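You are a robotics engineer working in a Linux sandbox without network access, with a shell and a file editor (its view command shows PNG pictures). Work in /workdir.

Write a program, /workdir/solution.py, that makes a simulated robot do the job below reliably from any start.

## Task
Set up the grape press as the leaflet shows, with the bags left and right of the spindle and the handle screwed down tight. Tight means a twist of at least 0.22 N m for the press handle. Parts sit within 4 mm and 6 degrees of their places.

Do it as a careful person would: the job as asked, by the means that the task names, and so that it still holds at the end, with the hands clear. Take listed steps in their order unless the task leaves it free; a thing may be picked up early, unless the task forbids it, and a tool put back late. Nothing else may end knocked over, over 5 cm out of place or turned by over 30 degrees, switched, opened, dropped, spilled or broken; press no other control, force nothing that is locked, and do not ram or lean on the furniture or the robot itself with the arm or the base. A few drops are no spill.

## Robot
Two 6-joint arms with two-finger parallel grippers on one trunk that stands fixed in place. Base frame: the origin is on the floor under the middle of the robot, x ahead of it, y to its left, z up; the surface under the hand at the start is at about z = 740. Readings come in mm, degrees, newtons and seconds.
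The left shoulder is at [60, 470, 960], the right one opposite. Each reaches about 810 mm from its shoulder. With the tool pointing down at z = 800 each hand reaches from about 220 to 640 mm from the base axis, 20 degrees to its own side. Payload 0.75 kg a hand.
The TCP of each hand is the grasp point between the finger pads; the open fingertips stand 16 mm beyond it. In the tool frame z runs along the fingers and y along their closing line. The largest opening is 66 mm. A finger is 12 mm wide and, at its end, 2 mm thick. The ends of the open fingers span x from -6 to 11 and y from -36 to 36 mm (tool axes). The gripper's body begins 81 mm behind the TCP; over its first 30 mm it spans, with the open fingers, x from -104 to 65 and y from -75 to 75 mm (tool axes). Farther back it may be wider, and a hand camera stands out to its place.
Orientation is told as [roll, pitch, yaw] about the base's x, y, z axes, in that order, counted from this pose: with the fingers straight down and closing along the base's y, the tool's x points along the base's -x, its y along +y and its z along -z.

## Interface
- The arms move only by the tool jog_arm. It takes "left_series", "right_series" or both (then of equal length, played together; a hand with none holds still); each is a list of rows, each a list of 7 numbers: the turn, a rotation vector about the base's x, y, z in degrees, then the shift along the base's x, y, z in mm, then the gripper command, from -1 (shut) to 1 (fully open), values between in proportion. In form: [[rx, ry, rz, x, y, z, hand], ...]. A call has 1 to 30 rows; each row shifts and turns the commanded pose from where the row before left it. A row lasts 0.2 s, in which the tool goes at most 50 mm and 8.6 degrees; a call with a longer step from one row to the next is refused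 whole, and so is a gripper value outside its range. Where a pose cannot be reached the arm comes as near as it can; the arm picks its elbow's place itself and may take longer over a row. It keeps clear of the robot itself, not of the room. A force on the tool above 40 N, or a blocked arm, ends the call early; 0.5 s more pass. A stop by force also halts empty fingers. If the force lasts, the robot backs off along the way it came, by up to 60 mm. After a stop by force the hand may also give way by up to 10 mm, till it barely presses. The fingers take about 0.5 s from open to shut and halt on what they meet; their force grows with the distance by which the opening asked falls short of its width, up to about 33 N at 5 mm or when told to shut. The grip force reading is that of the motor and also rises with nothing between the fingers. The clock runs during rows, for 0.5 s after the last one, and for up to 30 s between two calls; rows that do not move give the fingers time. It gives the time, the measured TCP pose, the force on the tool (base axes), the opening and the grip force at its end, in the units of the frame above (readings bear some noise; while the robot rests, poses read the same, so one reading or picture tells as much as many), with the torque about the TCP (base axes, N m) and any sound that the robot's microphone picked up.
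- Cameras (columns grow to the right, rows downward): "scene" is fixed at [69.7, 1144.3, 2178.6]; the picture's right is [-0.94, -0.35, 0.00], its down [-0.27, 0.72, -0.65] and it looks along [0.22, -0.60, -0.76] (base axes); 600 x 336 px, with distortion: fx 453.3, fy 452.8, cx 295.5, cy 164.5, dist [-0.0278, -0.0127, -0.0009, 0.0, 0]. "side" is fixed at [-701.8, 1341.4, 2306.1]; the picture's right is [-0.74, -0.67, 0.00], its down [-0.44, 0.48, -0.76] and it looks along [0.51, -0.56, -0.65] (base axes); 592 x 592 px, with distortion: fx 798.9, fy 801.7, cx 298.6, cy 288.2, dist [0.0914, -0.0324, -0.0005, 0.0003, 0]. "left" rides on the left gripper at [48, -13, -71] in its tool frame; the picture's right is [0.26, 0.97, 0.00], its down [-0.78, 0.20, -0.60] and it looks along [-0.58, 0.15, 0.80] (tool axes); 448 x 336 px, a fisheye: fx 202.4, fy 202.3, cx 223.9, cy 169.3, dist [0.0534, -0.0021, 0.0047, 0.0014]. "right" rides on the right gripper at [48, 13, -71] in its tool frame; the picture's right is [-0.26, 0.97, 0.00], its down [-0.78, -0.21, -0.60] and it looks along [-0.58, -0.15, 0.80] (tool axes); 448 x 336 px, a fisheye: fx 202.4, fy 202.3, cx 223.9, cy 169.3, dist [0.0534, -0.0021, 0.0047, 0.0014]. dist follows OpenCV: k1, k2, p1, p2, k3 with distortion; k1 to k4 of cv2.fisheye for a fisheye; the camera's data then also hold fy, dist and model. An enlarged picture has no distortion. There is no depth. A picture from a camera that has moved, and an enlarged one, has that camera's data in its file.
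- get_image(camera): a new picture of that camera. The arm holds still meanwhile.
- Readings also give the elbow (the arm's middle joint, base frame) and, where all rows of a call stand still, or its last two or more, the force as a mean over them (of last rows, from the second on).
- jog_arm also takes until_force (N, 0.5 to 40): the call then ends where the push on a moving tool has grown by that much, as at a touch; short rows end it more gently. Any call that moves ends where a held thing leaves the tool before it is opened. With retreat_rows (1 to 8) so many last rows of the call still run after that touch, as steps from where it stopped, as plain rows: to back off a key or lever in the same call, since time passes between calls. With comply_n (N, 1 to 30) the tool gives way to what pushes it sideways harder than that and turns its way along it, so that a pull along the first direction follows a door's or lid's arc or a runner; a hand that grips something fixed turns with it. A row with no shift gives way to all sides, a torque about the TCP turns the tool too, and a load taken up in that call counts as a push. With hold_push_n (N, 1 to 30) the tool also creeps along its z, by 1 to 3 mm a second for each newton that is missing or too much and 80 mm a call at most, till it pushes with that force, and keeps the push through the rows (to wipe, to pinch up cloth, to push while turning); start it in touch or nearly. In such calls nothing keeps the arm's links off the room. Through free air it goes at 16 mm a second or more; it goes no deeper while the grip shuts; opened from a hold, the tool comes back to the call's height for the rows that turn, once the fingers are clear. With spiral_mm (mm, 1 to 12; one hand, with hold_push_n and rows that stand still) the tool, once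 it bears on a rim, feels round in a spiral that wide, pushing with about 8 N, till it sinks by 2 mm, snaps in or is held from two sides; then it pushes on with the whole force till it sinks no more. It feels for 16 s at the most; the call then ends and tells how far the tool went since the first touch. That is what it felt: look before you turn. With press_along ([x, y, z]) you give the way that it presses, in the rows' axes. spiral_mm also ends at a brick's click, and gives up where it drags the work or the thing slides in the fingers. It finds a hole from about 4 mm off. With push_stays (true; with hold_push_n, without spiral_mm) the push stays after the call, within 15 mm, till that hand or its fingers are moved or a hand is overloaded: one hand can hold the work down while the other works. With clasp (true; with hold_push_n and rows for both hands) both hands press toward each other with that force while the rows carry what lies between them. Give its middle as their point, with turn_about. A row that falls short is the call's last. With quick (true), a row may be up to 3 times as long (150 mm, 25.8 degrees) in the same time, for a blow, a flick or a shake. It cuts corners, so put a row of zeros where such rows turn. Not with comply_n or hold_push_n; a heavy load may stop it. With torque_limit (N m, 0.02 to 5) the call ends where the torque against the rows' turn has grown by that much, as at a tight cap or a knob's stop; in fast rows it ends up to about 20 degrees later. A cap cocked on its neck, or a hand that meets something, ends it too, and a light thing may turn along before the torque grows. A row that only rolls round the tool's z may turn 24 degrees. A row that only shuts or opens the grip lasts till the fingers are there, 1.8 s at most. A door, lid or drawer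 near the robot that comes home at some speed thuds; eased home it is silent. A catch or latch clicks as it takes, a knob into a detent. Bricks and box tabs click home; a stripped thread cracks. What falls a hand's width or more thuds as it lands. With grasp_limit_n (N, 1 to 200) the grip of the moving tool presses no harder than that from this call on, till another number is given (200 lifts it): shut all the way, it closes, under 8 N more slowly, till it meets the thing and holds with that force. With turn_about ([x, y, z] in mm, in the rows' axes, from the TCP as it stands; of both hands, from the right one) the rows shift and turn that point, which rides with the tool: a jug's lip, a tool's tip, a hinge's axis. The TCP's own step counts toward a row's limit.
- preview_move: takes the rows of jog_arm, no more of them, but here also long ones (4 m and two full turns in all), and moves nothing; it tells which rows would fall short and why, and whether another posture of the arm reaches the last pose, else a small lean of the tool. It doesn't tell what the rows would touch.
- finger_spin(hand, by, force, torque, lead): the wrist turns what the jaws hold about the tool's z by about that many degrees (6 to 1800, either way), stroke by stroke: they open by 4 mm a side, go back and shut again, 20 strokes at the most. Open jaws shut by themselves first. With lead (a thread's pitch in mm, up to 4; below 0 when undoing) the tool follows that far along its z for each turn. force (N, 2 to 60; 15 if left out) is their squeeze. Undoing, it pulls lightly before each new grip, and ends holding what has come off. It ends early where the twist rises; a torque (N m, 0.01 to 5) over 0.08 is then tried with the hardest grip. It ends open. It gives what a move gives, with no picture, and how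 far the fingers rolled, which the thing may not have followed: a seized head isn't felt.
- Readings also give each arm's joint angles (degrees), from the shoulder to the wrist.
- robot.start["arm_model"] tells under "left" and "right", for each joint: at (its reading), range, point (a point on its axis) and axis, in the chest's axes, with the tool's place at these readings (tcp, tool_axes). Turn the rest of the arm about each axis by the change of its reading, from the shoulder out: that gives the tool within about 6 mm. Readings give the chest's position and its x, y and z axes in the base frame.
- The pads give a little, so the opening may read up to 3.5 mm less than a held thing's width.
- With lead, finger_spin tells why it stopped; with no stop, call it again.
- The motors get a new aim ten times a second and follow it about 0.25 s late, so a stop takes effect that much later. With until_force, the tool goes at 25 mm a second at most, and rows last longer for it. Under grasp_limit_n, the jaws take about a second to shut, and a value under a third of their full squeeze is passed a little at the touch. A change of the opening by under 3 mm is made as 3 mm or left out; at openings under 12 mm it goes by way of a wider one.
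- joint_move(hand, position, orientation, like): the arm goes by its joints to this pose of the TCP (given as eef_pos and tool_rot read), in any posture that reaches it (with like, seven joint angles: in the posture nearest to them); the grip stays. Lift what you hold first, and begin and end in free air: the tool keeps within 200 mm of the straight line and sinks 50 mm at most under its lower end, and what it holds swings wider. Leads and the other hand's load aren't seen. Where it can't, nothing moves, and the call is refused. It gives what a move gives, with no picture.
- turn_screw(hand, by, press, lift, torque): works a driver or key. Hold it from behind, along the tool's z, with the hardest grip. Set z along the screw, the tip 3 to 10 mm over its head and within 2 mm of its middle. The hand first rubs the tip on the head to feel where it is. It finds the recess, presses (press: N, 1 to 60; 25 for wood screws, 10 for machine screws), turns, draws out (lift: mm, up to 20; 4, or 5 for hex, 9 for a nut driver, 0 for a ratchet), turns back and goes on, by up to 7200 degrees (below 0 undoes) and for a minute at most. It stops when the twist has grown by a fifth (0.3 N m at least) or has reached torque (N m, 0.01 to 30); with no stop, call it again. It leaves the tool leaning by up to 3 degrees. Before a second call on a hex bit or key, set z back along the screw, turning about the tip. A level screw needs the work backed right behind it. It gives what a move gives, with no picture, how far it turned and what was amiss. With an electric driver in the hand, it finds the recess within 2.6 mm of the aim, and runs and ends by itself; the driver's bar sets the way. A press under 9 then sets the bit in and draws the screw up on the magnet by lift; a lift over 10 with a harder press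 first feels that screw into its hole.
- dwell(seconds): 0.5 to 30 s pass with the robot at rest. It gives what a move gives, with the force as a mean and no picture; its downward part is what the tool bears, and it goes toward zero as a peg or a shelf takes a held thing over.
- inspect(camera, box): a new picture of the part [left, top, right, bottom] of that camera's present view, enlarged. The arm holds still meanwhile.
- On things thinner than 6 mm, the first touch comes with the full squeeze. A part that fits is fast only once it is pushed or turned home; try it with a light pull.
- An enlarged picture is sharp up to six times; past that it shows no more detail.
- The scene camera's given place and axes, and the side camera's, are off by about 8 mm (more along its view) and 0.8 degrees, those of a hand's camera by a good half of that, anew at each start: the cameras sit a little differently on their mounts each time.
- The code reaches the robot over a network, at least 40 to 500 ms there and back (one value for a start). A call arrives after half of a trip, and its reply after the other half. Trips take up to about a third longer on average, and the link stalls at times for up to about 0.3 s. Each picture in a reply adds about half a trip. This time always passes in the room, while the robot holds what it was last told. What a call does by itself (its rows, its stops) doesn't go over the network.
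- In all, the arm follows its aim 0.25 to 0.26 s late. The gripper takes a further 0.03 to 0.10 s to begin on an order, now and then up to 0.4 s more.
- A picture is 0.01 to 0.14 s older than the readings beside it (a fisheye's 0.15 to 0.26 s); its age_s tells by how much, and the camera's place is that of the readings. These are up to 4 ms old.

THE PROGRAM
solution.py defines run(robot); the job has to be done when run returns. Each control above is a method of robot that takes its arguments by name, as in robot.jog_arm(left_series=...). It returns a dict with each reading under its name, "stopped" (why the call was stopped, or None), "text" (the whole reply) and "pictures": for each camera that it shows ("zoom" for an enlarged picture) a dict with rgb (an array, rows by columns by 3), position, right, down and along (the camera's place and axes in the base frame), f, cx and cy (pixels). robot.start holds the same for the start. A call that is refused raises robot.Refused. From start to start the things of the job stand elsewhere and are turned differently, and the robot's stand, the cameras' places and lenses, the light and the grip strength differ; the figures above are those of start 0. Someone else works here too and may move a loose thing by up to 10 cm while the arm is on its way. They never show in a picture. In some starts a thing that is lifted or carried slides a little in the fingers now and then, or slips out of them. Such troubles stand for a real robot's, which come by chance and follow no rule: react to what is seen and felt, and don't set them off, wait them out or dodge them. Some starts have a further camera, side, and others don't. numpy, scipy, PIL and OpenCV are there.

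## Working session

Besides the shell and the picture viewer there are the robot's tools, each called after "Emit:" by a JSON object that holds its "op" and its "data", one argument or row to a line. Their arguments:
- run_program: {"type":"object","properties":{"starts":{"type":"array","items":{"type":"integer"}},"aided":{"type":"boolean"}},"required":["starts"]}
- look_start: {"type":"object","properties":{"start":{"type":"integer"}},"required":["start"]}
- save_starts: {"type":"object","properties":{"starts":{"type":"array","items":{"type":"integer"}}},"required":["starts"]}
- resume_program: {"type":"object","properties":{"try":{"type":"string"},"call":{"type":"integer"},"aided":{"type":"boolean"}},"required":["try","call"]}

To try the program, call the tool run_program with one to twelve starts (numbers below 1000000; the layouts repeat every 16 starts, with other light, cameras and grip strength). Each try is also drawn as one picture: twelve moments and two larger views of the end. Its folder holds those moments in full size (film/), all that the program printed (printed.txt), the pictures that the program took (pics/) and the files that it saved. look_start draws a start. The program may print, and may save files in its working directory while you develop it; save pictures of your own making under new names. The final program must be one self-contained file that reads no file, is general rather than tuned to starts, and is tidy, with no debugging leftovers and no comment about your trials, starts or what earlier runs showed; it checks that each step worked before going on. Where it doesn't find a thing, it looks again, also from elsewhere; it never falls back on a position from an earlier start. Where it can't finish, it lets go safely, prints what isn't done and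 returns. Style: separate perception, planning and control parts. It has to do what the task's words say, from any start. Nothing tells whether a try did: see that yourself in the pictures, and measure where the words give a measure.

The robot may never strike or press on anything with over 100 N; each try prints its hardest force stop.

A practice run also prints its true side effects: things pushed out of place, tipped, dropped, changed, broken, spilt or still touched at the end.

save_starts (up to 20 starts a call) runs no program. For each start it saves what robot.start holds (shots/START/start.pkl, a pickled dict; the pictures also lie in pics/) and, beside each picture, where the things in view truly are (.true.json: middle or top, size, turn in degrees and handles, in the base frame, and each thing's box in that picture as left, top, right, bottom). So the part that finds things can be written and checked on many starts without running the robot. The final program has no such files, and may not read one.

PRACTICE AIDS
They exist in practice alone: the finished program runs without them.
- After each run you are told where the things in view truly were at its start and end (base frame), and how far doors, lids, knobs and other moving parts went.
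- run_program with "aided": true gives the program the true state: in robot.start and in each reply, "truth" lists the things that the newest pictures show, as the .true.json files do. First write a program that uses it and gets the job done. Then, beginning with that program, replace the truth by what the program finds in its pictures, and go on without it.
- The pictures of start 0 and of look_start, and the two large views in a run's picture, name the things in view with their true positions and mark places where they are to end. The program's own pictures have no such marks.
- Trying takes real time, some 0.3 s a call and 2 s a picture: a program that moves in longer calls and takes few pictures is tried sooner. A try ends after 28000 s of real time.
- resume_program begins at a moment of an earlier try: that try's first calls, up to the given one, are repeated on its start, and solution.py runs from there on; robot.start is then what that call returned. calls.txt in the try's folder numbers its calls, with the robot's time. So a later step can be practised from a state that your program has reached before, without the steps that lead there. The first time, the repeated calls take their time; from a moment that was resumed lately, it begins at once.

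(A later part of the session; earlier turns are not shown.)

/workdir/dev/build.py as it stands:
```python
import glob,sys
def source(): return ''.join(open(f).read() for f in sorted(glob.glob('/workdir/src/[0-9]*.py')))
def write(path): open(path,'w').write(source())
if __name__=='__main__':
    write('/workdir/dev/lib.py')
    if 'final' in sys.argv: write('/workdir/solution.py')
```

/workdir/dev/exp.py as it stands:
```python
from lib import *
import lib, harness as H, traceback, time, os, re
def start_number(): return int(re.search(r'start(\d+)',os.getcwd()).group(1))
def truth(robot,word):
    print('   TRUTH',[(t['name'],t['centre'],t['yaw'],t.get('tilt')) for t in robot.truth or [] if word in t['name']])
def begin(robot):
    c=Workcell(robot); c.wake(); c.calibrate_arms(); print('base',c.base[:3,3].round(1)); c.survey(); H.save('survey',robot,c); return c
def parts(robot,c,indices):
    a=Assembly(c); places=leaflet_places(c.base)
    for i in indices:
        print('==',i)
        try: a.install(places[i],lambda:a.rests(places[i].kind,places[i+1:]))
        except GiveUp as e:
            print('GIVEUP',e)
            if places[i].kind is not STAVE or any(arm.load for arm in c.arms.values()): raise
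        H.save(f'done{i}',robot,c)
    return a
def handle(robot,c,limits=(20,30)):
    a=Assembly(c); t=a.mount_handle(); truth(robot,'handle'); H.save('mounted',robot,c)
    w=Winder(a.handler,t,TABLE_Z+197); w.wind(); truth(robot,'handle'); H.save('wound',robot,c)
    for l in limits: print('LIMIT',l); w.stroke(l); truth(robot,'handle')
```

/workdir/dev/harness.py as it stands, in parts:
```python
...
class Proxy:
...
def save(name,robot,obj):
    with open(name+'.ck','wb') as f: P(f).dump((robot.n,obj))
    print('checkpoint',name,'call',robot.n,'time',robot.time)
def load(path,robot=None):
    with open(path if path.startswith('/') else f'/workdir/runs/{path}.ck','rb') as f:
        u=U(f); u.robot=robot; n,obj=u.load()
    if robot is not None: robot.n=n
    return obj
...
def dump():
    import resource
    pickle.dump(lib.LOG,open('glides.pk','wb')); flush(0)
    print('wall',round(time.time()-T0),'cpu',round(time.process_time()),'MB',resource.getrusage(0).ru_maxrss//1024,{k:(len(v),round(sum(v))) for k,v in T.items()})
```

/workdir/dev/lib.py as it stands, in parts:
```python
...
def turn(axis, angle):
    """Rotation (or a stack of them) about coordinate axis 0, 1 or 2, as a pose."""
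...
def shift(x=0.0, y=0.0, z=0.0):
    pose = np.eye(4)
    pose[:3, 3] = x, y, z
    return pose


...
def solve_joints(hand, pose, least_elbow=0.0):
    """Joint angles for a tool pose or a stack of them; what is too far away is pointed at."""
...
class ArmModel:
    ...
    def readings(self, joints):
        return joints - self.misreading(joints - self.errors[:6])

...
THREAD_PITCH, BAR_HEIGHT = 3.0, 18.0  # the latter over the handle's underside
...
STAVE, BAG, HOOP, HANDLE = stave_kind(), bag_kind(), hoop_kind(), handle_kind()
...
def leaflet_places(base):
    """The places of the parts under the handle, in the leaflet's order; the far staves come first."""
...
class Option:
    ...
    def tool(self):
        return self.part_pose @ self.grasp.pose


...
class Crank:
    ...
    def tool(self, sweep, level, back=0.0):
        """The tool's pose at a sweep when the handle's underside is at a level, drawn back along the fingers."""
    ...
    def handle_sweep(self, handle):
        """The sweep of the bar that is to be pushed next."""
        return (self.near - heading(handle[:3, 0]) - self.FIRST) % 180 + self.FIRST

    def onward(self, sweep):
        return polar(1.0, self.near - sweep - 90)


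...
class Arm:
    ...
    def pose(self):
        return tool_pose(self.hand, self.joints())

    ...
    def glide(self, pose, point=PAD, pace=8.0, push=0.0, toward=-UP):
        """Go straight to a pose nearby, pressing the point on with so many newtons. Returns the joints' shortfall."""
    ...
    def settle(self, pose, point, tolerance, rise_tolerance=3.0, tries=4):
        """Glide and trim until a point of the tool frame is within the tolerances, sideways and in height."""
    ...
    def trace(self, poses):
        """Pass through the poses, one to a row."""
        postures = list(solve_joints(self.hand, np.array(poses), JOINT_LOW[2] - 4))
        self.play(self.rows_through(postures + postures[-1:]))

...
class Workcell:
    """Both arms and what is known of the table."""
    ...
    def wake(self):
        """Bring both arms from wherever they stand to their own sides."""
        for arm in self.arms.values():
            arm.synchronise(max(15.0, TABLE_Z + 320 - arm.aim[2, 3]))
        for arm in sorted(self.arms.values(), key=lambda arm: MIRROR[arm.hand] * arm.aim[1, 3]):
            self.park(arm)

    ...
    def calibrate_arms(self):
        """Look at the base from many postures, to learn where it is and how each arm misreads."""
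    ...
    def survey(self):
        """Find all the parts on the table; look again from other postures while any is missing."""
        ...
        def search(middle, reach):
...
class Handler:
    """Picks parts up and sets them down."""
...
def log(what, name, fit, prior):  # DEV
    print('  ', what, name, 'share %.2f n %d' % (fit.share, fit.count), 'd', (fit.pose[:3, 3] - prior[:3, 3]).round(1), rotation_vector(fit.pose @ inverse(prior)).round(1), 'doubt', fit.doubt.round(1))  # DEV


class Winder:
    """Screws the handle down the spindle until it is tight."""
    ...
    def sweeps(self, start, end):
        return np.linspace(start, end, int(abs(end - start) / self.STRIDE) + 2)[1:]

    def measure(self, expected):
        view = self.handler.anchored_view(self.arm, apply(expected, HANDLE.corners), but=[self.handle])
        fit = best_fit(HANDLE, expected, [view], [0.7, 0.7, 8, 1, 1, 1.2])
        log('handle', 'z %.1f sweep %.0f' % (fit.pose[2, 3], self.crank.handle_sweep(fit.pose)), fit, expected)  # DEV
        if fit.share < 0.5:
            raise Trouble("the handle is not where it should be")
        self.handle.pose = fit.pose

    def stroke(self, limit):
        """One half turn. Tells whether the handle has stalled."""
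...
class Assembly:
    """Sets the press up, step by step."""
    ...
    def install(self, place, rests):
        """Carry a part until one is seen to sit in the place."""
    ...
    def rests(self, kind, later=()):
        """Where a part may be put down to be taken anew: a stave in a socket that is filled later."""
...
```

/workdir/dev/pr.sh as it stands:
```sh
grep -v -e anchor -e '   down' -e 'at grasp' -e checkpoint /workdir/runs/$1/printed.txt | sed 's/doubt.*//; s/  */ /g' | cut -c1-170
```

```bash
cd /workdir && cat src/75_handling.py src/77_winding.py src/80_task.py dev/harness.py dev/ed.py dev/offline.py dev/plan_all.py
```

```text
def raised(arm, pose, height=0.0):
    return solve_joints(arm.hand, shift(z=height) @ pose, JOINT_LOW[2])


def clearing_height(points, things, margin):
    """How far the points have to rise to pass over the things with a margin."""
    return max(0.0, Relief(things).depth(points, margin) + margin)


class Handler:
    """Picks parts up and sets them down."""

    def __init__(self, cell):
        self.cell = cell

    def close_up(self, arm, thing, spread):
        """Measure a standing part with the camera of the hand that is over it. Returns the correction."""
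        view = arm.picture(apply(thing.pose, thing.kind.corners), border=0.2)
        view.screens = self.cell.screens(but=[thing])
        fit = best_fit(thing.kind, thing.pose, [view], spread, widenings=(1, 2))
        log('close', thing.kind.name, fit, thing.pose)  # DEV
        if fit.share < 0.5:
            raise Trouble(f"the {thing.kind.name} is not where it was")
        correction, thing.pose = np.linalg.norm(fit.pose[:3, 3] - thing.pose[:3, 3]), fit.pose
        return correction

    def pick(self, thing, option):
        cell, arm, grasp = self.cell, self.cell.arms[option.hand], option.grasp
        twist, opening = inverse(thing.pose) @ option.part_pose, min(grasp.width + thing.kind.pick_gap, MAX_OPENING)

        def tool(height):
            return shift(z=height) @ thing.pose @ twist @ grasp.pose

        thing.lost = True  # until the fingers are on it
        arm.open_to(opening)
        hover = clearing_height(apply(tool(0), GRIPPER[arm.hand].points(opening)), cell.things, 12)
        cell.travel(arm, raised(arm, tool(hover + 15)), [raised(arm, tool(0))])
        self.close_up(arm, thing, [0.4, 0.4, 3, 4, 4, 1.5])
        arm.settle(tool(hover - 6), PAD, 2.0)
        if self.close_up(arm, thing, [0.4, 0.4, 2, 2, 2, 1]) > 2:
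            arm.settle(tool(hover - 6), PAD, 2.0)
        arm.settle(tool(6), PAD, 1.2)
        arm.settle(tool(0), PAD, 1.2, 1.5, tries=3)
        print('   at grasp', arm.miss(tool(0), PAD).round(1))  # DEV
        arm.open_to(0)
        print('   shut', arm.opening, arm.squeeze, 'for', round(grasp.width, 1), arm.miss(tool(0), PAD).round(1))  # DEV
        if not grasp.width - 7 < arm.opening < grasp.width + 4:
            arm.open_to(opening)
            raise Trouble(f"the fingers did not shut on the {thing.kind.name}")
        held = inverse(arm.pose()) @ thing.pose @ twist
        held[1, 3] = inverse(grasp.pose)[1, 3]
        arm.load, arm.held_width = Thing(thing.kind, held), arm.opening
        cell.things.remove(thing)
        arm.rise(30)

    def post_watcher(self, arm, poses):
        """Put the other hand's camera where it sees how the load, at the last of these poses, swivels in the fingers."""
        cell, watcher, kind = self.cell, self.cell.arms[OTHER[arm.hand]], arm.load.kind
        postures = [raised(arm, pose @ inverse(arm.load.pose)) for pose in poses]
        middle = apply(poses[-1], kind.middle)
        looks = look_postures(watcher.model, middle, [210, 280, 350], range(15, 60, 10))
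        looks = np.vstack([watcher.joints(), looks[np.random.default_rng(0).permutation(len(looks))[:600]]])
        free = cell.space(watcher, postures[0]).free(looks, 30)
        for posture in postures[1:]:
            free &= cell.space(watcher, posture).apart(looks) > 30
        looks = looks[free][:60]
        if not len(looks):
            cell.park(watcher)
            return None
        own, closing = arm.model.camera(postures[-1])[:3, 3], tool_pose(arm.hand, postures[-1])[:3, 1]
        screens = cell.screens(but=cell.arms.values()) + arm_solids(arm.hand, postures[-1], arm.opening)
        points = apply(poses[-1], kind.points)
        merits = []
        for joints in looks:
            view = watcher.blank_view(joints)
            seen = view.frames(view.project(points), 25)
            seen &= ~hidden(view.eye, points, screens + GRIPPER[watcher.hand].solids(tool_pose(watcher.hand, joints), watcher.opening), 0)
            sight = view.eye - middle
            across = np.sin(np.radians(angle_between(sight, own - middle))) * abs(unit(sight) @ closing)
            merits.append(np.sqrt(seen.mean()) * (0.15 + across) * 400 / (250 + np.linalg.norm(sight))
                          + 0.08 * np.allclose(joints, watcher.joints()))
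        best = looks[np.argmax(merits)]
        if not np.allclose(best, watcher.joints()):
            cell.travel(watcher, best)
        return watcher

    def anchored_view(self, arm, points, but=()):
        """An enlarged picture whose camera pose is corrected by what that camera sees of the base."""
        cell = self.cell
        whole = arm.picture(apply(cell.base, BASE.corners), border=0.02)
        view = arm.picture(points, wait=False)
        whole.screens = view.screens = cell.screens(but=cell.loose(BASE))
        fit = fit_pose(BASE, cell.base, [whole, view], [0.15, 0.15, 0.15, 1.2, 1.2, 1.2], shift(*points.mean(0)))
        log('anchor', arm.hand, fit, cell.base)  # DEV
        view.doubt = np.full(3, 1.2)
        if fit.share > 0.5 and fit.count > 25:
            view.pose, view.doubt = cell.base @ inverse(fit.pose) @ view.pose, np.hypot(1.5 * fit.doubt[3:], 0.25)
        view.screens = cell.screens(but=[*but, *(arm.load for arm in cell.arms.values())])
        return view

    def measure_load(self, arm, watcher, near, spread):
        """Find how the part lies in the hand, in pictures that also show the pose it is near."""
        kind = arm.load.kind
        points = np.vstack([apply(pose, kind.corners) for pose in (arm.load_pose(), near)])
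        views = [self.anchored_view(eye, points) for eye in (arm, watcher) if eye]
        fit = best_fit(kind, arm.load_pose(), views, spread, arm.pose() @ shift(*PAD))
        log('held', kind.name, fit, arm.load_pose())  # DEV
        if fit.share > 0.45:
            slide = inverse(arm.load_pose()) @ fit.pose
            arm.load.pose = inverse(arm.pose()) @ fit.pose
            if angle_between(slide[:3, 2], UP) > 7 or np.linalg.norm(apply(slide, kind.middle) - kind.middle) > 8:
                raise Trouble(f"the {kind.name} has slid in the fingers")

    def peck(self, arm, mouth, deep):
        """Press the load lightly toward a pose at a mouth. Tells whether it sank that deep."""
        sunk = -1.0
        trail = [(arm.load_pose()[:3, 3] - mouth[:3, 3]).round(1)]  # DEV
        for push in (0, 3, 6, 6, 6):
            arm.glide(shift(z=-max(sunk + 2, 1)) @ mouth @ inverse(arm.load.pose), arm.load.pose[:3, 3], push=push)
            before, sunk = sunk, mouth[2, 3] - arm.load_pose()[2, 3]
            trail.append((arm.load_pose()[:3, 3] - mouth[:3, 3]).round(1))  # DEV
            if sunk > deep or (push == 6 and sunk < max(1.5, before + 0.4)):
                break
        print('   peck', 'IN ' if sunk > deep else 'out', *trail)  # DEV
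        return sunk > deep

    def enter(self, arm, watcher, place, target, deep=4.5):
        """Peck at a mouth until the load has sunk into it. Returns the target, moved to where it went in."""
        search, mouth = MouthSearch(), shift(z=place.mouth) @ target
        for attempt in range(24):
            if attempt % 3 == 0:
                self.measure_load(arm, watcher, shift(z=-10) @ mouth, [0.7, 1.2, 0.7, 1, 1, 1])
            aim = shift(*search.best_spot()) @ mouth
            arm.hold_load_at(shift(z=3.5) @ aim, 0.7, 2.0, tries=3)
            entered = self.peck(arm, aim, deep)
            landing = arm.load_pose()[:2, 3] - mouth[:2, 3]
            if entered:
                return shift(*landing) @ target
            search.missed_at(landing)
            arm.glide(shift(z=4.5) @ aim @ inverse(arm.load.pose), arm.load.pose[:3, 3])
        raise Trouble(f"the {place.kind.name} does not go in")

    def lower(self, arm, target, height, tolerance):
        """Take the load straight down to a height over a pose, in short steps."""
        start = arm.load_pose()[2, 3] - target[2, 3]
        for level in np.linspace(start, height, int(max(start - height, 0) / 22) + 2)[1:]:
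            arm.hold_load_at(shift(z=level) @ target, tolerance, 4.0, tries=2)
            print('   down', round(level), (arm.load_pose()[:3, 3] - target[:3, 3]).round(1))  # DEV

    def approach(self, arm, place, target):
        """Take the load to just over a place's mouth. Returns the hand that watches."""
        cell, tool = self.cell, target @ inverse(arm.load.pose)
        points = np.vstack([apply(target, place.kind.points), apply(tool, GRIPPER[arm.hand].points(arm.opening))])
        hover = max(clearing_height(points, cell.things, 10), place.mouth + 10)
        watcher = self.post_watcher(arm, [shift(z=height) @ target for height in (0, hover + 15, place.mouth + 10)])
        cell.travel(arm, raised(arm, tool, hover + 15))
        self.measure_load(arm, watcher, shift(z=hover - 20) @ target, [2, 4, 2, 3, 2, 3])
        arm.hold_load_at(shift(z=hover) @ target, 1.5)
        self.lower(arm, target, place.mouth + 7, 1.5)
        return watcher

    def set_down(self, arm, place, option):
        """Take the load to a place and leave it there. Returns it as it lies."""
        target = option.part_pose
        watcher = self.approach(arm, place, target)
        if place.mouth:
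            self.lower(arm, self.enter(arm, watcher, place, target), option.drop + 1, 3.0)
        else:
            self.measure_load(arm, watcher, target, [0.7, 1.2, 0.7, 1, 1, 1])
            arm.hold_load_at(shift(z=option.drop + 2) @ target, 0.9, 1.6, tries=8)
        print('   let go at', (arm.load_pose()[:3, 3] - target[:3, 3]).round(1))  # DEV
        return self.let_go(arm, watcher, target)

    def let_go(self, arm, watcher, expected):
        """Open the hand, draw it up, and measure where the part has come to lie."""
        cell, thing = self.cell, Thing(arm.load.kind, expected)
        arm.open_to(arm.opening + 2 + thing.kind.release_gap)
        arm.load, thing.lost = None, True
        cell.things.append(thing)
        fingers = apply(arm.pose(), GRIPPER[arm.hand].points(arm.opening))
        height = clearing_height(fingers, [thing], 10)
        arm.glide(shift(z=height) @ arm.pose(), pace=5)
        views = [self.anchored_view(eye, apply(expected, thing.kind.corners), but=[thing]) for eye in (arm, watcher) if eye]
        fit = best_fit(thing.kind, expected, views, [0.7, 0.7, 1.5, 1.5, 1.5, 1.5])
        log('placed', thing.kind.name, fit, expected)  # DEV
        if fit.share < 0.4:
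            raise Trouble(f"the {thing.kind.name} is not where it was put")
        thing.pose, thing.lost = fit.pose, False
        return thing

    def recover(self):
        """Get the hands up into free air after trouble, and note a load that has gone."""
        for arm in self.cell.arms.values():
            arm.take_readings(arm.robot.dwell(seconds=1.0))
            if arm.load and arm.opening < arm.held_width - 6:
                fallen = Thing(arm.load.kind, arm.load_pose())
                fallen.pose[2, 3], fallen.lost = TABLE_Z, True
                self.cell.things.append(fallen)
                arm.load = None
            if arm.interrupted:
                arm.synchronise(35)
            arm.trim = np.zeros(6)


def log(what, name, fit, prior):  # DEV
    print('  ', what, name, 'share %.2f n %d' % (fit.share, fit.count), 'd', (fit.pose[:3, 3] - prior[:3, 3]).round(1), rotation_vector(fit.pose @ inverse(prior)).round(1), 'doubt', fit.doubt.round(1))  # DEV


class Winder:
    """Screws the handle down the spindle until it is tight."""
    STRIDE, BACK = 7.0, 46.0  # degrees per row, and how far the fingers draw back between strokes

    def __init__(self, handler, handle, seat):
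        self.handler, self.cell, self.handle, self.seat = handler, handler.cell, handle, seat
        self.crank = Crank(self.cell.models, self.cell.base)
        self.arm, self.free_run = self.cell.arms[self.crank.hand], None

    def level(self, sweep):
        """Level of the handle's underside once its next bar has come to a sweep."""
        return self.handle.pose[2, 3] - THREAD_PITCH * (sweep - self.crank.handle_sweep(self.handle.pose)) / 360

    def tool(self, sweep, back=0.0):
        return shift(z=0.25 * back) @ self.crank.tool(sweep, self.level(sweep), 0.85 * back)

    def sweeps(self, start, end):
        return np.linspace(start, end, int(abs(end - start) / self.STRIDE) + 2)[1:]

    def measure(self, expected):
        view = self.handler.anchored_view(self.arm, apply(expected, HANDLE.corners), but=[self.handle])
        fit = best_fit(HANDLE, expected, [view], [0.7, 0.7, 8, 1, 1, 1.2])
        log('handle', 'z %.1f sweep %.0f' % (fit.pose[2, 3], self.crank.handle_sweep(fit.pose)), fit, expected)  # DEV
        if fit.share < 0.5:
            raise Trouble("the handle is not where it should be")
        self.handle.pose = fit.pose

    def stroke(self, limit):
        """One half turn. Tells whether the handle has stalled."""
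        arm, crank, start = self.arm, self.crank, self.crank.handle_sweep(self.handle.pose)
        arm.settle(self.tool(start, 25), crank.FORK, 2.0, tries=2)
        arm.glide(self.tool(start), crank.FORK)
        stalled = False
        if self.level(crank.LAST) > self.seat + 4.5:
            arm.trace([self.tool(sweep) for sweep in self.sweeps(start, crank.LAST)])
        else:
            sweeps, forces = [], []
            for sweep in self.sweeps(start, crank.LAST):
                arm.trace([self.tool(sweep)] * 2)
                now = crank.sweep(arm.pose())
                force = -np.array(arm.reply[arm.hand + "_force"])
                sweeps.append(now)
                forces.append(force @ crank.onward(now))
                excess = forces[-1] - np.interp(now, *self.free_run) if self.free_run else 0
                print('    step %.0f lag %.1f miss' % (sweep, sweep - now), arm.miss(self.tool(now), crank.FORK).round(1), 'F %.1f ex %.1f' % (forces[-1], excess), force, (solve_joints(arm.hand, arm.aim) - arm.readings).round(1))  # DEV
                if excess > 4:  # DEV
                    view = arm.picture(apply(self.handle.pose, HANDLE.corners), wait=False); view.screens = arm.solids()  # DEV
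                    print('      truth', [(t['centre'], t['yaw']) for t in arm.robot.truth if 'handle' in t['name']])  # DEV
                if excess > limit or sweep - now > 50:
                    stalled = True
                    break
            self.free_run = self.free_run or (sweeps, forces)
        end = crank.sweep(arm.pose())
        turned = end - 8 - start
        expected = shift(z=-THREAD_PITCH * turned / 360) @ self.handle.pose @ turn(2, -turned)
        arm.trace([self.tool(end - 6, back) for back in (0, 0, 10, 22, 34, self.BACK)]
                  + [self.tool(sweep, self.BACK) for sweep in self.sweeps(end - 6, crank.handle_sweep(expected))])
        self.measure(expected)
        return stalled

    def wind(self):
        arm = self.arm
        arm.open_to(self.crank.OPENING)
        sweep = self.crank.handle_sweep(self.handle.pose)
        later = [raised(arm, self.tool(sweep)) for sweep in self.sweeps(self.crank.FIRST, self.crank.LAST)]
        self.cell.travel(arm, raised(arm, self.tool(sweep, self.BACK + 10)), later)
        self.measure(self.handle.pose)
        for _ in range(14):
            if self.stroke(10):
                return
        raise GiveUp("the handle does not get tight")


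# ======================================================================================
# The task
# ======================================================================================

class Assembly:
    """Sets the press up, step by step."""

    def __init__(self, cell):
        self.cell, self.handler = cell, Handler(cell)

    def take(self, place, rests, failures):
        """Have a part in a hand for a place. Returns the arm, the place or rest to go to, and how."""
        cell = self.cell
        for arm in cell.arms.values():
            if arm.load:
                plan = failures < 3 and plan_drop_off(arm, cell.things, [place]) or plan_drop_off(arm, cell.things, rests())
                if not plan:
                    raise GiveUp(f"there is nowhere to put the {place.kind.name}")
                return (arm, *plan)
        for thing in cell.loose(place.kind):
            if thing.lost:
                cell.find_again(thing)
        carry = plan_carry(cell.models, cell.things, cell.loose(place.kind), place, rests)
        if carry is None:
            raise GiveUp(f"no hand can bring the {place.kind.name} to its place")
        print(place.kind.name, 'call', cell.arms['left'].robot.n, carry.pick.hand, 'tilt', round(angle_between(carry.pick.grasp.pose[:3, 2], -UP)), 'w', round(carry.pick.grasp.width), 'drop', round(carry.drop_off.drop), 'cost %.1f' % carry.cost, carry.place is place)  # DEV
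        self.handler.pick(carry.thing, carry.pick)
        return cell.arms[carry.pick.hand], carry.place, carry.drop_off

    def install(self, place, rests):
        """Carry a part until one is seen to sit in the place."""
        failures, troubled = 0, False
        for _ in range(12):
            try:
                if troubled:
                    self.handler.recover()
                troubled = False
                arm, destination, option = self.take(place, rests, failures)
                thing = self.handler.set_down(arm, destination, option)
                if destination is not place:
                    failures = 0
                    continue
                distance, angle = place.miss(thing.pose)
                print(f"The {place.kind.name} sits {distance:.1f} mm and {angle:.1f} degrees from its place.")
                if distance < 2.8 and angle < 4.5:
                    thing.in_place = True
                    return thing
            except Trouble as trouble:
                print(f"Trying again: {trouble}.")
                failures, troubled = failures + 1, True
        raise GiveUp(f"the {place.kind.name} does not get into its place")

    def rests(self, kind, later=()):
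        """Where a part may be put down to be taken anew: a stave in a socket that is filled later."""
        if kind is STAVE:
            staves = [thing for thing in self.cell.things if thing.kind is STAVE]
            rack = next(thing for thing in self.cell.things if thing.kind is RACK)
            slots = [place for place in later if place.kind is STAVE]
            slots += [Place(STAVE, rack.pose @ slot, RACK_TOP - RACK_FLOOR) for slot in RACK_SLOTS]
            return [slot for slot in slots if all(slot.miss(stave.pose)[0] > 15 for stave in staves)]
        return table_rests(kind, self.cell.base, self.cell.things)

    def mount_handle(self):
        place = Place(HANDLE, self.cell.base @ shift(z=THREAD_START), SPINDLE_TIP - THREAD_START, yaws=range(0, 180, 15))
        return self.install(place, lambda: self.rests(HANDLE))
"""dev only: logging robot proxy + checkpoints"""
import pickle, os, time, numpy as np
T={}; T0=time.time()
import lib
np.set_printoptions(suppress=True,linewidth=200)
class Proxy:
    def __init__(s,robot,n=0): s._r=robot; s.n=n; s.Refused=robot.Refused; s.start=robot.start; s.truth=robot.start.get('truth'); s.time=0
    def __getattr__(s,name):
        f=getattr(s._r,name)
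        def call(**k):
            s.n+=1; t=time.time(); r=f(**k); T.setdefault(name,[]).append(time.time()-t)
            if r.get('truth'): s.truth=r['truth']
            s.time=r.get('time_s',s.time)
            snd=[(k,v) for k,v in r.items() if 'sound' in k and v]
            if snd: print('   SOUND',s.n,snd)
            if r.get('stopped'): print('   STOPPED',s.n,r['stopped'])
            return r
        return call
class P(pickle.Pickler):
    def persistent_id(s,o):
        if isinstance(o,Proxy): return 'robot'
        if isinstance(o,lib.Kind): return [k for k,v in vars(lib).items() if v is o][0]
class U(pickle.Unpickler):
    def persistent_load(s,i): return s.robot if i=='robot' else getattr(lib,i)
def save(name,robot,obj):
    with open(name+'.ck','wb') as f: P(f).dump((robot.n,obj))
    print('checkpoint',name,'call',robot.n,'time',robot.time)
def load(path,robot=None):
    with open(path if path.startswith('/') else f'/workdir/runs/{path}.ck','rb') as f:
        u=U(f); u.robot=robot; n,obj=u.load()
    if robot is not None: robot.n=n
    return obj
VIEWS=[]
_pic=lib.Arm.picture
def flush(keep):
    while len(VIEWS)>keep:
        d=VIEWS.pop(0); v=lib.View({k:x for k,x in d['view'].picture.items()},d['view'].pose,d['view'].screens); v.doubt=d['view'].doubt
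        v.rgb=v.picture['rgb']=None; v.screens=[(s.corners.astype(np.float32),p) for s,p in v.screens]; d['view']=v
        with open('views.pk','ab') as f: P(f).dump(d)
def picture(s,*a,**k):
    v=_pic(s,*a,**k); VIEWS.append(dict(n=s.robot.n,hand=s.hand,readings=s.readings.copy(),opening=s.opening,view=v)); flush(6); return v
lib.Arm.picture=picture
def views(run,only=None):
    import glob,cv2
    out=[]
    with open(f'/workdir/runs/{run}/views.pk','rb') as f:
        while f.peek(1):
            u=U(f); u.robot=None; d=u.load(); v=d['view']
            if only is not None and d['n'] not in only: continue
            v.rgb=v.picture['rgb']=cv2.imread(glob.glob(f'/workdir/runs/{run}/pics/{d["n"]:03d}_*.png')[0])[:,:,::-1].copy()
            v.screens=[(lib.Solid(c),p) for c,p in v.screens]; out.append(d)
    return out
lib.Arm.interrupted=False; lib.Thing.lost=False
def dump():
    import resource
    pickle.dump(lib.LOG,open('glides.pk','wb')); flush(0)
    print('wall',round(time.time()-T0),'cpu',round(time.process_time()),'MB',resource.getrusage(0).ru_maxrss//1024,{k:(len(v),round(sum(v))) for k,v in T.items()})
def sub(path,a,b,n=1):
    path=path if path.startswith('/') else '/workdir/src/'+path
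    s=open(path).read(); assert s.count(a)>=1,(path,a); open(path,'w').write(s.replace(a,b) if n==0 else s.replace(a,b,n))
def cut(path,a,b,new):
    """replace from the start of a up to (not including) b; b None = to the end"""
    path=path if path.startswith('/') else '/workdir/src/'+path
    s=open(path).read(); i=s.index(a); j=len(s) if b is None else s.index(b,i); open(path,'w').write(s[:i]+new+s[j:])
from lib import *
import json,time
L=json.load(open('/workdir/dev/layouts.json'))
BASES=[(510,50),(560,-50),(510,-50),(560,0),(560,-50),(560,-50),(560,0),(560,-100),(510,-100),(510,-150),(510,-50),(560,0),(510,-150),(510,-50),(510,50),(560,-100)]
KN={'stave':STAVE,'hoop':HOOP,'bag':BAG,'board':BOARD,'block':SPACER,'washer':WASHER,'handle':HANDLE}
def truth_things(T):
    out=[]
    for t in T:
        k=KN.get(t['name'].split()[-1])
        if k: out.append(Thing(k,shift(t['centre'][0],t['centre'][1],t['foot_top_z'][0])@turn(2,t['yaw'])))
    return out
def layout(s):
    base=shift(*BASES[s%16],TABLE_Z); th=truth_things(L[str(s%16)]['things'])
    st=[t for t in th if t.kind is STAVE]; c=np.mean([t.pose[:3,3] for t in st],0)
    rack=shift(c[0],c[1],TABLE_Z)@turn(2,heading(st[0].pose[:3,0]))
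    return base,[Thing(BASE,base),Thing(LEAFLET,base),Thing(RACK,rack)]+th
def desc(o): return '-' if o is None else '%s t%d w%d d%.0f c%.1f'%(o.hand[0].upper(),round(angle_between(o.grasp.pose[:3,2],-UP)),o.grasp.width,o.drop,o.cost)
def best(os,f=lambda o:True): return min([o for o in os if o and f(o)],key=lambda o:o.cost,default=None)
import sys; sys.path.insert(0,'/workdir/dev')
from vis import *; import harness as H
from offline import *
c=H.load('011_start0/cal'); M=c.models
for s in [int(a) for a in sys.argv[1:]] or range(16):
    base,th=layout(s); out=[]; t0=time.time()
    places=leaflet_places(base)+[Place(HANDLE,base@shift(z=SPINDLE_TIP-5))]
    for i,place in enumerate(places):
        o=''; kind=place.kind
        rests=lambda:[p for p in places[i+1:] if p.kind is STAVE] if kind is STAVE else table_rests(kind,base,th)
        for _ in range(3):
            cand=[t for t in th if t.kind is kind and not t.in_place]
            cr=plan_carry(M,th,cand,place,rests)
            if not cr: o+='NONE'; t=cand[0]; break
            t=cr.thing; o+=f'{desc(cr.drop_off)}/{cr.cost:.1f}'.replace(' ','')
            if cr.place is place: break
            o+='>'; t.pose=cr.drop_off.part_pose
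        t.pose=place.pose; t.in_place=True
        if 'NONE' in o or '>' in o or cr.cost>3: out.append(str(i)+kind.name[:2]+':'+o)
    print(s,BASES[s],round(time.time()-t0),' | '.join(out),flush=True)
```

```bash
cd /workdir && ls runs | tail -30 && ls runs/025_start23 | head -40 && ls runs/024_start9 && cat runs/024_start9/printed.txt | tail -70 | cut -c1-200
```

```text
011_start1
011_start12
011_start3
011_start7
011_start9
012_start9
013_start9
014_start9
015_start9
016_start9
017_start9
018_start9
019_start9
020_start9
021_start9
022_start9
023_start9
024_start9
025_start16
025_start17
025_start18
025_start19
025_start20
025_start22
025_start23
025_start24
025_start27
025_start28
025_start30
025_start31
calls.txt
done0.ck
done1.ck
done2.ck
done3.ck
done4.ck
done5.ck
done6.ck
done7.ck
done8.ck
done9.ck
film
film.png
glides.pk
pics
printed.txt
solution.py
survey.ck
views.pk
calls.txt
done11.ck
done12.ck
done13.ck
done14.ck
film
film.png
glides.pk
mounted.ck
pics
printed.txt
solution.py
views.pk
wound.ck
    step -84 lag 1.3 miss [ 0.5 -0.8 -2.3] F 16.3 [-13.8  -8.6  -0.6]  [ 0.3 -2.3 -0.4 -0.   0.5  0.6]
   anchor right share 0.94 n 511 d [ 0.2 -0.2  0.3] [-0.1 -0.  -0.1] doubt [0.1 0.1 0.1 0.4 0.3 0.2]
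   handle z 942.5 sweep -90 share 0.71 n 236 d [-0.1  0.1 -0.1] [ 0.2  0.1 -0.8] doubt [0.5 0.3 0.1 0.5 0.5 0.5]
   TRUTH [('press handle', [510.0, -150.0, 957.0], 126.0, 0)]
checkpoint wound call 680 time 1034.5
LIMIT 20
    step -84 lag 1.0 miss [ 0.2 -0.3 -3.5] F 16.5 [-13.9  -8.9  -2. ]  [ 0.3 -2.3 -0.4  0.1  0.4  0.2]
    step -77 lag 1.9 miss [-0.1  0.2 -2.7] F 18.0 [-15.7  -9.1  -1.2]  [ 0.2 -2.5  0.1  0.1  0.1  0.4]
    step -70 lag 1.2 miss [-0.   0.1 -2. ] F 14.7 [-13.1  -7.5  -0.6]  [ 0.3 -2.2 -0.2  0.   0.3  0.4]
    step -63 lag 1.7 miss [-0.1  0.5 -1.8] F 15.4 [-14.   -9.   -1.8]  [ 0.3 -2.2 -0.2  0.   0.5  0.5]
    step -56 lag 2.3 miss [-0.   0.6 -1.5] F 11.8 [-11.3  -7.4  -0. ]  [ 0.3 -2.2 -0.1  0.   0.4  0.4]
    step -50 lag 1.5 miss [ 0.   0.6 -1. ] F 12.3 [-12.9  -8.4  -2.1]  [ 0.3 -1.9 -0.5  0.   0.8  0.7]
    step -43 lag 2.0 miss [ 0.1  0.7 -0.7] F 12.1 [-13.7  -8.4  -1.5]  [ 0.3 -2.2  0.   0.   0.2  0.8]
    step -36 lag 2.5 miss [ 0.3  1.  -0.3] F 7.4 [-9.5 -6.3 -0.8]  [ 0.3 -2.1 -0.1  0.2  0.4  0.5]
    step -29 lag 3.5 miss [0.4 1.  0.2] F 6.3 [-9.1 -5.8 -1.2]  [ 0.4 -2.1  0.1  0.1  0.3  0.4]
    step -22 lag 3.9 miss [ 0.7  1.3 -0.3] F 7.0 [-11.7  -7.   -0.7]  [ 0.5 -2.2  0.2  0.1  0.2  0.4]
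    step -16 lag 3.3 miss [ 0.2  0.3 -1.6] F 6.7 [-13.7  -7.6  -2.1]  [ 0.5 -2.1 -0.2  0.1  0.3  0.5]
    step -9 lag 4.6 miss [ 0.8  0.9 -1.6] F 3.7 [-12.   -8.   -1.2]  [ 0.5 -2.2 -0.1  0.2  0.4  0.4]
    step -2 lag 5.5 miss [ 1.3  1.2 -1.2] F 2.9 [-11.   -6.2   0.4]  [ 0.7 -2.2 -0.   0.1  0.3  0.8]
    step 5 lag 5.8 miss [ 1.3  1.  -1.3] F 0.9 [-8.  -4.7  1.1]  [ 0.8 -2.  -0.2 -0.   0.4  1. ]
    step 12 lag 3.6 miss [ 0.6  0.3 -1.1] F 0.3 [-3.3 -1.4  2.7]  [ 0.5 -1.9 -0.5  0.3  0.3  0.3]
    step 18 lag 2.5 miss [1.4 0.5 2.8] F 2.1 [2.3 3.  4.5]  [ 0.4 -1.5 -1.   0.2  0.4  0.3]
    step 25 lag 4.1 miss [2.8 0.7 0.3] F 2.5 [ 3.   3.3 -1.1]  [ 0.7 -0.6 -0.7  0.1  0.4  0.8]
    step 32 lag 4.5 miss [ 2.9  0.4 -1.5] F 6.7 [7.6 7.8 2.3]  [ 0.7 -0.7 -0.8  0.1  0.3  0.8]
    step 39 lag 4.0 miss [ 2.8  0.  -1.7] F 8.8 [8.2 8.9 2.1]  [ 0.7 -0.8 -0.7  0.1  0.1  0.5]
    step 46 lag 4.7 miss [ 3.5 -0.4 -1.7] F 9.6 [9.4 8.7 2.3]  [ 0.8 -0.8 -0.8 -0.   0.1  0.9]
    step 52 lag 3.7 miss [ 3.5 -0.8 -2. ] F 9.5 [9.2 7.6 3.5]  [ 0.8 -0.7 -1.   0.   0.3  0.7]
    step 59 lag 2.9 miss [ 3.6 -1.4 -1.8] F 12.0 [8.6 9.6 2.4]  [ 0.8 -0.8 -0.7 -0.1  0.1  0.7]
    step 66 lag 1.7 miss [ 3.  -1.7 -1.9] F 12.1 [9.7 8.4 3.5]  [ 0.7 -0.9 -0.5 -0.  -0.1  0.5]
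    step 73 lag 1.0 miss [ 2.3 -1.7 -2.1] F 11.4 [7.9 8.3 2.8]  [ 0.6 -0.7 -1.  -0.1  0.4  0.6]
    step 80 lag 1.0 miss [ 2.1 -2.  -2.3] F 15.2 [10.7 10.8  3.4]  [ 0.6 -0.7 -0.9 -0.2  0.3  0.7]
    step 86 lag 0.5 miss [ 1.5 -1.9 -2.7] F 13.9 [10.5  9.1  3.3]  [ 0.6 -0.6 -1.3 -0.2  0.7  0.6]
    step 93 lag 0.7 miss [ 1.2 -1.8 -2.5] F 13.2 [10.3  8.3  1.8]  [ 0.5 -0.8 -0.9 -0.1  0.2  0.5]
    step 100 lag 0.2 miss [ 0.7 -1.5 -2.5] F 15.8 [12.4 10.6  4.9]  [ 0.5 -0.7 -1.1 -0.1  0.4  0.7]
   anchor right share 0.95 n 503 d [0.4 0.1 0.3] [-0.1 -0.  -0.1] doubt [0.1 0.1 0.1 0.4 0.3 0.2]
   handle z 941.0 sweep -90 share 0.70 n 211 d [-0.  -0.1  0.1] [-0.1 -0.1  4.1] doubt [0.5 0.3 0.1 0.5 0.5 0.5]
   TRUTH [('press handle', [510.0, -150.0, 956.0], -54.0, 0)]
LIMIT 30
    step -83 lag 0.1 miss [ 0.1 -0.2 -2.4] F 17.9 [-15.3  -9.4  -2.2]  [ 0.1 -2.1 -0.7 -0.   0.6  0.2]
    step -77 lag 1.0 miss [ 0.  -0.  -1.9] F 16.0 [-14.   -8.   -1.4]  [ 0.2 -2.1 -0.5 -0.1  0.6  0.7]
    step -70 lag 0.7 miss [ 0.  -0.1 -1.6] F 6.7 [-6.1 -2.9  1.8]  [ 0.3 -2.1 -0.5 -0.1  0.6  0.7]
    step -63 lag 1.0 miss [-0.1  0.4 -1.3] F 14.5 [-13.3  -8.2  -3.3]  [ 0.3 -2.1 -0.5 -0.1  0.6  0.5]
    step -56 lag 0.7 miss [-0.   0.2 -1.2] F 14.2 [-13.9  -8.5  -0.9]  [ 0.2 -2.1 -0.3  0.   0.3  0.3]
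    step -49 lag 1.7 miss [ 0.   0.6 -0.6] F 10.6 [-11.   -7.    0.3]  [ 0.3 -2.1 -0.1 -0.   0.4  0.7]
    step -43 lag 1.8 miss [ 0.1  0.6 -0.5] F 10.6 [-12.1  -7.4  -3.6]  [ 0.3 -1.9 -0.5  0.   0.8  0.7]
    step -36 lag 0.9 miss [ 0.2  0.6 -0.2] F 7.1 [-9.1 -5.2 -0. ]  [ 0.3 -1.9 -0.5  0.   0.6  0.5]
    step -29 lag 1.8 miss [ 0.   0.1 -1.2] F 7.0 [-11.   -7.5  -1.2]  [ 0.4 -2.  -0.3  0.   0.4  0.9]
    step -22 lag 3.7 miss [ 0.2  0.3 -1.8] F 6.1 [-9.7 -5.   1.7]  [ 0.4 -2.2 -0.2  0.3  0.5  0.4]
    step -16 lag 4.6 miss [ 0.2  0.3 -1.3] F 4.9 [-11.1  -7.5  -0.4]  [ 0.5 -2.1 -0.2  0.2  0.5  0.9]
    step -9 lag 5.7 miss [ 0.3  0.3 -1.9] F 4.4 [-12.   -7.4  -0.2]  [ 0.7 -2.2 -0.2 -0.   0.4  0.8]
    step -2 lag 5.0 miss [ 0.4  0.3 -1.7] F 3.1 [-10.6  -5.4   0.3]  [ 0.7 -2.1 -0.3 -0.   0.3  0.8]
    step 5 lag 4.5 miss [ 0.6  0.4 -1.4] F -0.3 [-8.2 -6.1  0.7]  [ 0.6 -2.1 -0.3  0.3  0.3  0.4]
    step 12 lag 5.7 miss [ 0.2  0.1 -1.5] F 0.7 [-4.6 -1.8  2. ]  [ 0.7 -1.9 -0.6  0.   0.4  0.7]
    step 18 lag 3.8 miss [1.4 0.5 2.6] F 0.7 [1.6 1.4 2.9]  [ 0.6 -1.6 -1.1  0.1  0.4  0.2]
    step 25 lag 2.6 miss [ 3.7  0.8 -0.2] F 1.2 [ 1.4  1.5 -2.2]  [ 0.6 -0.8 -0.5  0.1  0.3  0.4]
    step 32 lag 5.0 miss [ 4.2  0.6 -0.4] F 4.5 [ 3.9  5.1 -0.4]  [ 0.9 -0.6 -0.9 -0.   0.4  0.7]
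    step 39 lag 4.1 miss [ 4.1  0.  -0.9] F 7.3 [7.7 7.4 2.3]  [ 0.8 -1.  -0.3  0.  -0.   0.4]
    step 46 lag 2.5 miss [ 4.  -0.5 -1.3] F 9.7 [8.9 8.6 1.4]  [ 0.7 -0.8 -0.8 -0.1  0.2  0.4]
    step 52 lag 4.1 miss [ 4.2 -1.  -1.8] F 10.3 [8.1 8.7 2.4]  [ 0.8 -0.6 -1.2  0.1  0.7  0.5]
    step 59 lag 2.6 miss [ 3.6 -1.4 -2.2] F 11.7 [9.  9.  3.1]  [ 0.7 -0.9 -0.7  0.1  0.2  0.3]
    step 66 lag 2.1 miss [ 3.1 -1.7 -2.1] F 13.2 [10.6  9.2  3.9]  [ 0.6 -0.9 -0.7  0.   0.1  0.4]
    step 73 lag 2.2 miss [ 2.7 -1.9 -2.3] F 13.0 [9.3 9.3 2.6]  [ 0.6 -0.6 -1.3  0.   0.7  0.4]
    step 80 lag 0.8 miss [ 2.2 -2.1 -2.7] F 13.3 [10.2  8.7  3.3]  [ 0.6 -0.9 -0.8 -0.1  0.3  0.7]
    step 86 lag 0.7 miss [ 1.7 -2.  -2.7] F 14.2 [10.6  9.4  2.3]  [ 0.5 -0.8 -1.1 -0.1  0.5  0.6]
    step 93 lag 1.6 miss [ 1.2 -1.8 -2.4] F 15.1 [10.9 10.9  2.9]  [ 0.5 -0.6 -1.3 -0.1  0.4  0.4]
    step 100 lag 1.5 miss [ 0.9 -1.7 -2.4] F 14.3 [11.1  9.8  2.8]  [ 0.4 -0.3 -1.9 -0.   1.   0.5]
   anchor right share 0.94 n 499 d [0.2 0.1 0.3] [-0.1 -0.  -0.1] doubt [0.1 0.1 0.1 0.4 0.3 0.2]
   handle z 939.7 sweep -92 share 0.73 n 228 d [ 0.1 -0.1  0.2] [0.  0.1 4.1] doubt [0.5 0.3 0.1 0.5 0.5 0.5]
   TRUTH [('press handle', [510.0, -150.0, 954.0], 127.0, 0)]
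wall 1188 cpu 27 MB 188 {'jog_arm': (316, 898), 'dwell': (76, 103), 'inspect': (136, 162)}
```

View /workdir/start0/pics/000_side.png

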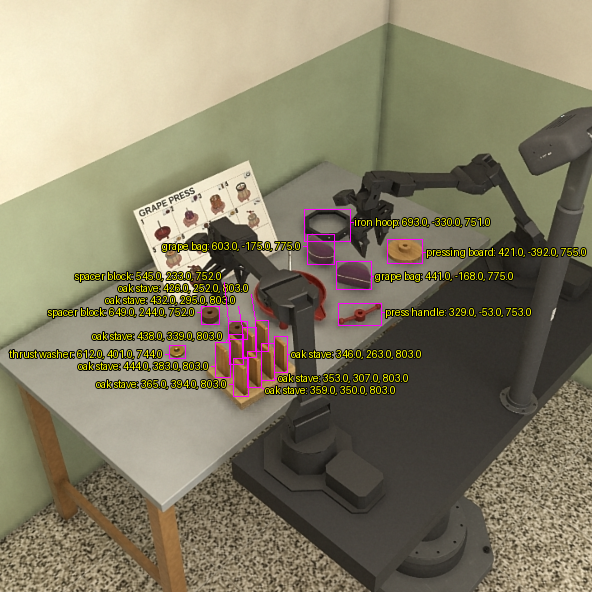

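```bash
cd /workdir && head -8 runs/024_start9/calls.txt | cut -c1-200; tail -4 runs/024_start9/calls.txt | cut -c1-200; grep checkpoint runs/024_start9/printed.txt; ls runs/024_start9/pics | tail -4; echo; tail -3 runs/025_start23/calls.txt | cut -c1-200; grep checkpoint runs/025_start23/printed.txt; tail -12 runs/025_start23/printed.txt | cut -c1-250; cat runs/024_start9/solution.py
```

```text
1 1.0 s jog_arm
2 1.9 s joint_move
3 2.7 s jog_arm
4 3.6 s joint_move
5 6.9 s jog_arm
6 10.2 s jog_arm
7 13.8 s jog_arm
8 15.0 s dwell
747 1129.3 s jog_arm
748 1130.5 s dwell
749 1130.6 s inspect
750 1130.8 s inspect
checkpoint done11 call 271 time 449.5
checkpoint done12 call 393 time 626.5
checkpoint done13 call 489 time 758.1
checkpoint done14 call 580 time 884.5
checkpoint mounted call 636 time 944.8
checkpoint wound call 680 time 1034.5
806_zoom.json
806_zoom.png
807_zoom.json
807_zoom.png

992 1612.7 s dwell
993 1613.7 s jog_arm
994 1614.7 s joint_move
checkpoint survey call 141 time 273.9
checkpoint done0 call 194 time 358.3
checkpoint done1 call 246 time 443.7
checkpoint done2 call 301 time 536.4
checkpoint done3 call 399 time 686.7
checkpoint done4 call 455 time 774.0
checkpoint done5 call 550 time 918.8
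checkpoint done6 call 623 time 1024.0
checkpoint done7 call 682 time 1109.1
checkpoint done8 call 730 time 1173.8
checkpoint done9 call 831 time 1336.3
    parts(robot,c,range(15))
    ~~~~~^^^^^^^^^^^^^^^^^^^
  File "/workdir/dev/exp.py", line 12, in parts
    try: a.install(places[i],lambda:a.rests(places[i].kind,places[i+1:]))
         ~~~~~~~~~^^^^^^^^^^^^^^^^^^^^^^^^^^^^^^^^^^^^^^^^^^^^^^^^^^^^^^^
  File "/workdir/dev/lib.py", line 1880, in install
    arm, destination, option = self.take(place, rests, failures)
                               ~~~~~~~~~^^^^^^^^^^^^^^^^^^^^^^^^
  File "/workdir/dev/lib.py", line 1860, in take
    raise GiveUp(f"there is nowhere to put the {place.kind.name}")
lib.GiveUp: there is nowhere to put the hoop
wall 1992 cpu 81 MB 202 {'jog_arm': (547, 1293), 'joint_move': (3, 3), 'dwell': (178, 227), 'get_image': (18, 27), 'inspect': (248, 344)}
import sys,time
sys.path.insert(0, '/workdir/dev')
from exp import *
def run(robot):
    robot=H.Proxy(robot)
    try:
        c=H.load('019_start9/done1',robot)
        for t in c.things:
            if t.kind is BAG: t.in_place=True
        parts(robot,c,[11,12,13,14])
        handle(robot,c)
    except Exception: traceback.print_exc(file=sys.stdout)
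    finally: H.dump()
```

```bash
cd /workdir && cat > dev/exp.py <<'EOF'
from lib import *
import lib, harness as H, traceback, time, os, re, sys, contextlib
def start_number(): return int(re.search(r'start(\d+)',os.getcwd()).group(1))
def truth(robot,word):
    print('   TRUTH',[(t['name'],t['centre'],t['yaw'],t.get('tilt')) for t in robot.truth or [] if word in t['name']])
@contextlib.contextmanager
def session(robot,tail=3):
    """logs go to log.txt; only the last lines are printed"""
    out=sys.stdout; sys.stdout=open('log.txt','w',buffering=1)
    try: yield H.Proxy(robot)
    except Exception: traceback.print_exc(file=sys.stdout)
    finally:
        H.dump(); sys.stdout.close(); sys.stdout=out
        print(''.join(l[:160].rstrip()+'\n' for l in open('log.txt').readlines()[-tail:]))
def begin(robot):
    c=Workcell(robot); c.wake(); c.calibrate_arms(); print('base',c.base[:3,3].round(1)); c.survey(); H.save('survey',robot,c); return c
def parts(robot,c,indices):
    a=Assembly(c); places=leaflet_places(c.base)
    for i in indices:
        print('==',i)
        a.install(places[i],lambda:a.rests(places[i].kind,places[i+1:]))
        H.save(f'done{i}',robot,c)
    return a
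EOF
sed -i 's/printed.txt/log.txt/' dev/pr.sh
cat > solution.py <<'EOF'
import sys,time
sys.path.insert(0, '/workdir/dev')
from exp import *
import pickle
def run(robot):
    with session(robot) as robot:
        c=H.load('024_start9/wound',robot)
        t=[t for t in c.things if t.kind is HANDLE][0]
        w=Winder(Handler(c),t,0)
        for _ in range(2): w.stroke(10); truth(robot,'handle')
        arm,crank=w.arm,w.crank; rec=[]
        for k in range(3):
            start=crank.handle_sweep(w.handle.pose)
            arm.settle(w.tool(start,25),crank.FORK,2.0,tries=2); arm.glide(w.tool(start),crank.FORK)
            stop=False
            for sweep in w.sweeps(start,crank.LAST):
                arm.trace([w.tool(sweep)]*3)
                now=crank.sweep(arm.pose()); r=arm.reply
                F=-np.array(r[arm.hand+'_force']); M=np.array(r[arm.hand+'_moment'])
                line='k%d step %.0f lag %.1f Ft %.1f'%(k,sweep,sweep-now,F@crank.onward(now))
                d=dict(k=k,sweep=sweep,now=now,F=F,M=M,readings=arm.readings.copy(),aim=solve_joints(arm.hand,arm.aim),pose=arm.pose())
                if k:
                    robot.get_image(camera=arm.hand)
                    d['truth']=robot.truth
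                    line+=' '+str([(x['centre'],x['yaw'],x.get('tilt')) for x in robot.truth if 'handle' in x['name'] or 'base' in x['name']])
                    b=[x for x in robot.truth if 'base' in x['name']]
                    if b and np.hypot(b[0]['centre'][0]-510,b[0]['centre'][1]+150)>10: stop=True
                print(line,F,M,(d['aim']-d['readings']).round(1)); rec.append(d)
                if sweep-now>45 or stop: stop=True; break
            pickle.dump(rec,open('rec.pk','wb'))
            end=crank.sweep(arm.pose()); turned=end-8-start
            expected=shift(z=-THREAD_PITCH*turned/360)@w.handle.pose@turn(2,-turned)
            arm.trace([w.tool(end-6,back) for back in (0,0,10,22,34,w.BACK)]+[w.tool(s,w.BACK) for s in w.sweeps(end-6,crank.handle_sweep(expected))])
            w.measure(expected); truth(robot,'')
            if stop: break
EOF
python3 dev/build.py
```

```text
(no output)
```

Emit:
{"op": "resume_program", "data": {
  "try": "024_start9",
  "call": 680,
  "aided": true
}}

```text
start 9: the program ran to its end; ended at 1251 s after 179 calls; force stops 0; side effects: none; picture: runs/026_start9/film.png
truly, at the start (base frame, mm): oak stave middle [338.0, 201.0, 803.0], turned -91.0 degrees; oak stave middle [337.0, 157.0, 803.0], turned -91.0 degrees; oak stave middle [335.0, 113.0, 803.0], turned -91.0 degrees; oak stave middle [334.0, 69.0, 803.0], turned -91.0 degrees; oak stave middle [418.0, 199.0, 803.0], turned -91.0 degrees; oak stave middle [417.0, 155.0, 803.0], turned -91.0 degrees; oak stave middle [415.0, 111.0, 803.0], turned -91.0 degrees; oak stave middle [414.0, 67.0, 803.0], turned -91.0 degrees; iron hoop middle [612.0, -571.0, 751.0], turned -156.0 degrees; grape bag middle [433.0, -377.0, 775.0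], turned 127.0 degrees; grape bag middle [545.0, -377.0, 775.0], turned -16.0 degrees; pressing board middle [406.0, -519.0, 755.0], turned -78.0 degrees; spacer block middle [625.0, 249.0, 752.0], turned 61.0 degrees; spacer block middle [400.0, 281.0, 752.0], turned -90.0 degrees; thrust washer middle [559.0, 107.0, 744.0], turned -54.0 degrees; press handle middle [311.0, -102.0, 753.0], turned 99.0 degrees
truly, at the end (base frame, mm): oak stave middle [338.0, 201.0, 803.0], turned -91.0 degrees; oak stave middle [337.0, 157.0, 803.0], turned -91.0 degrees; oak stave middle [335.0, 113.0, 803.0], turned -91.0 degrees; oak stave middle [334.0, 69.0, 803.0], turned -91.0 degrees; oak stave middle [418.0, 199.0, 803.0], turned -91.0 degrees; oak stave middle [417.0, 155.0, 803.0], turned -91.0 degrees; oak stave middle [415.0, 111.0, 803.0], turned -91.0 degrees; oak stave middle [414.0, 67.0, 803.0], turned -91.0 degrees; iron hoop middle [612.0, -571.0, 751.0], turned -156.0 degrees; grape bag middle [500.0, -146.0, 815.0], turned -110.0 degrees; grape bag middle [522.0, -89.0, 815.0], turned 69.0 degrees; pressing board middle [510.0, -117.0, 865.0], turned -175.0 degrees; spacer block middle [512.0, -117.0, 916.0], turned 67.0 degrees; spacer block middle [511.0, -116.0, 892.0], turned 40.0 degrees; thrust washer middle [511.0, -117.0, 932.0], turned -124.0 degrees; press handle middle [511.0, -117.0, 950.0], turned -20.0 degrees
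    raise Trouble("the handle is not where it should be")
lib.Trouble: the handle is not where it should be
wall 1131 cpu 6 MB 174 {'jog_arm': (108, 366), 'dwell': (5, 4), 'inspect': (10, 10), 'get_image': (56, 79)}
```

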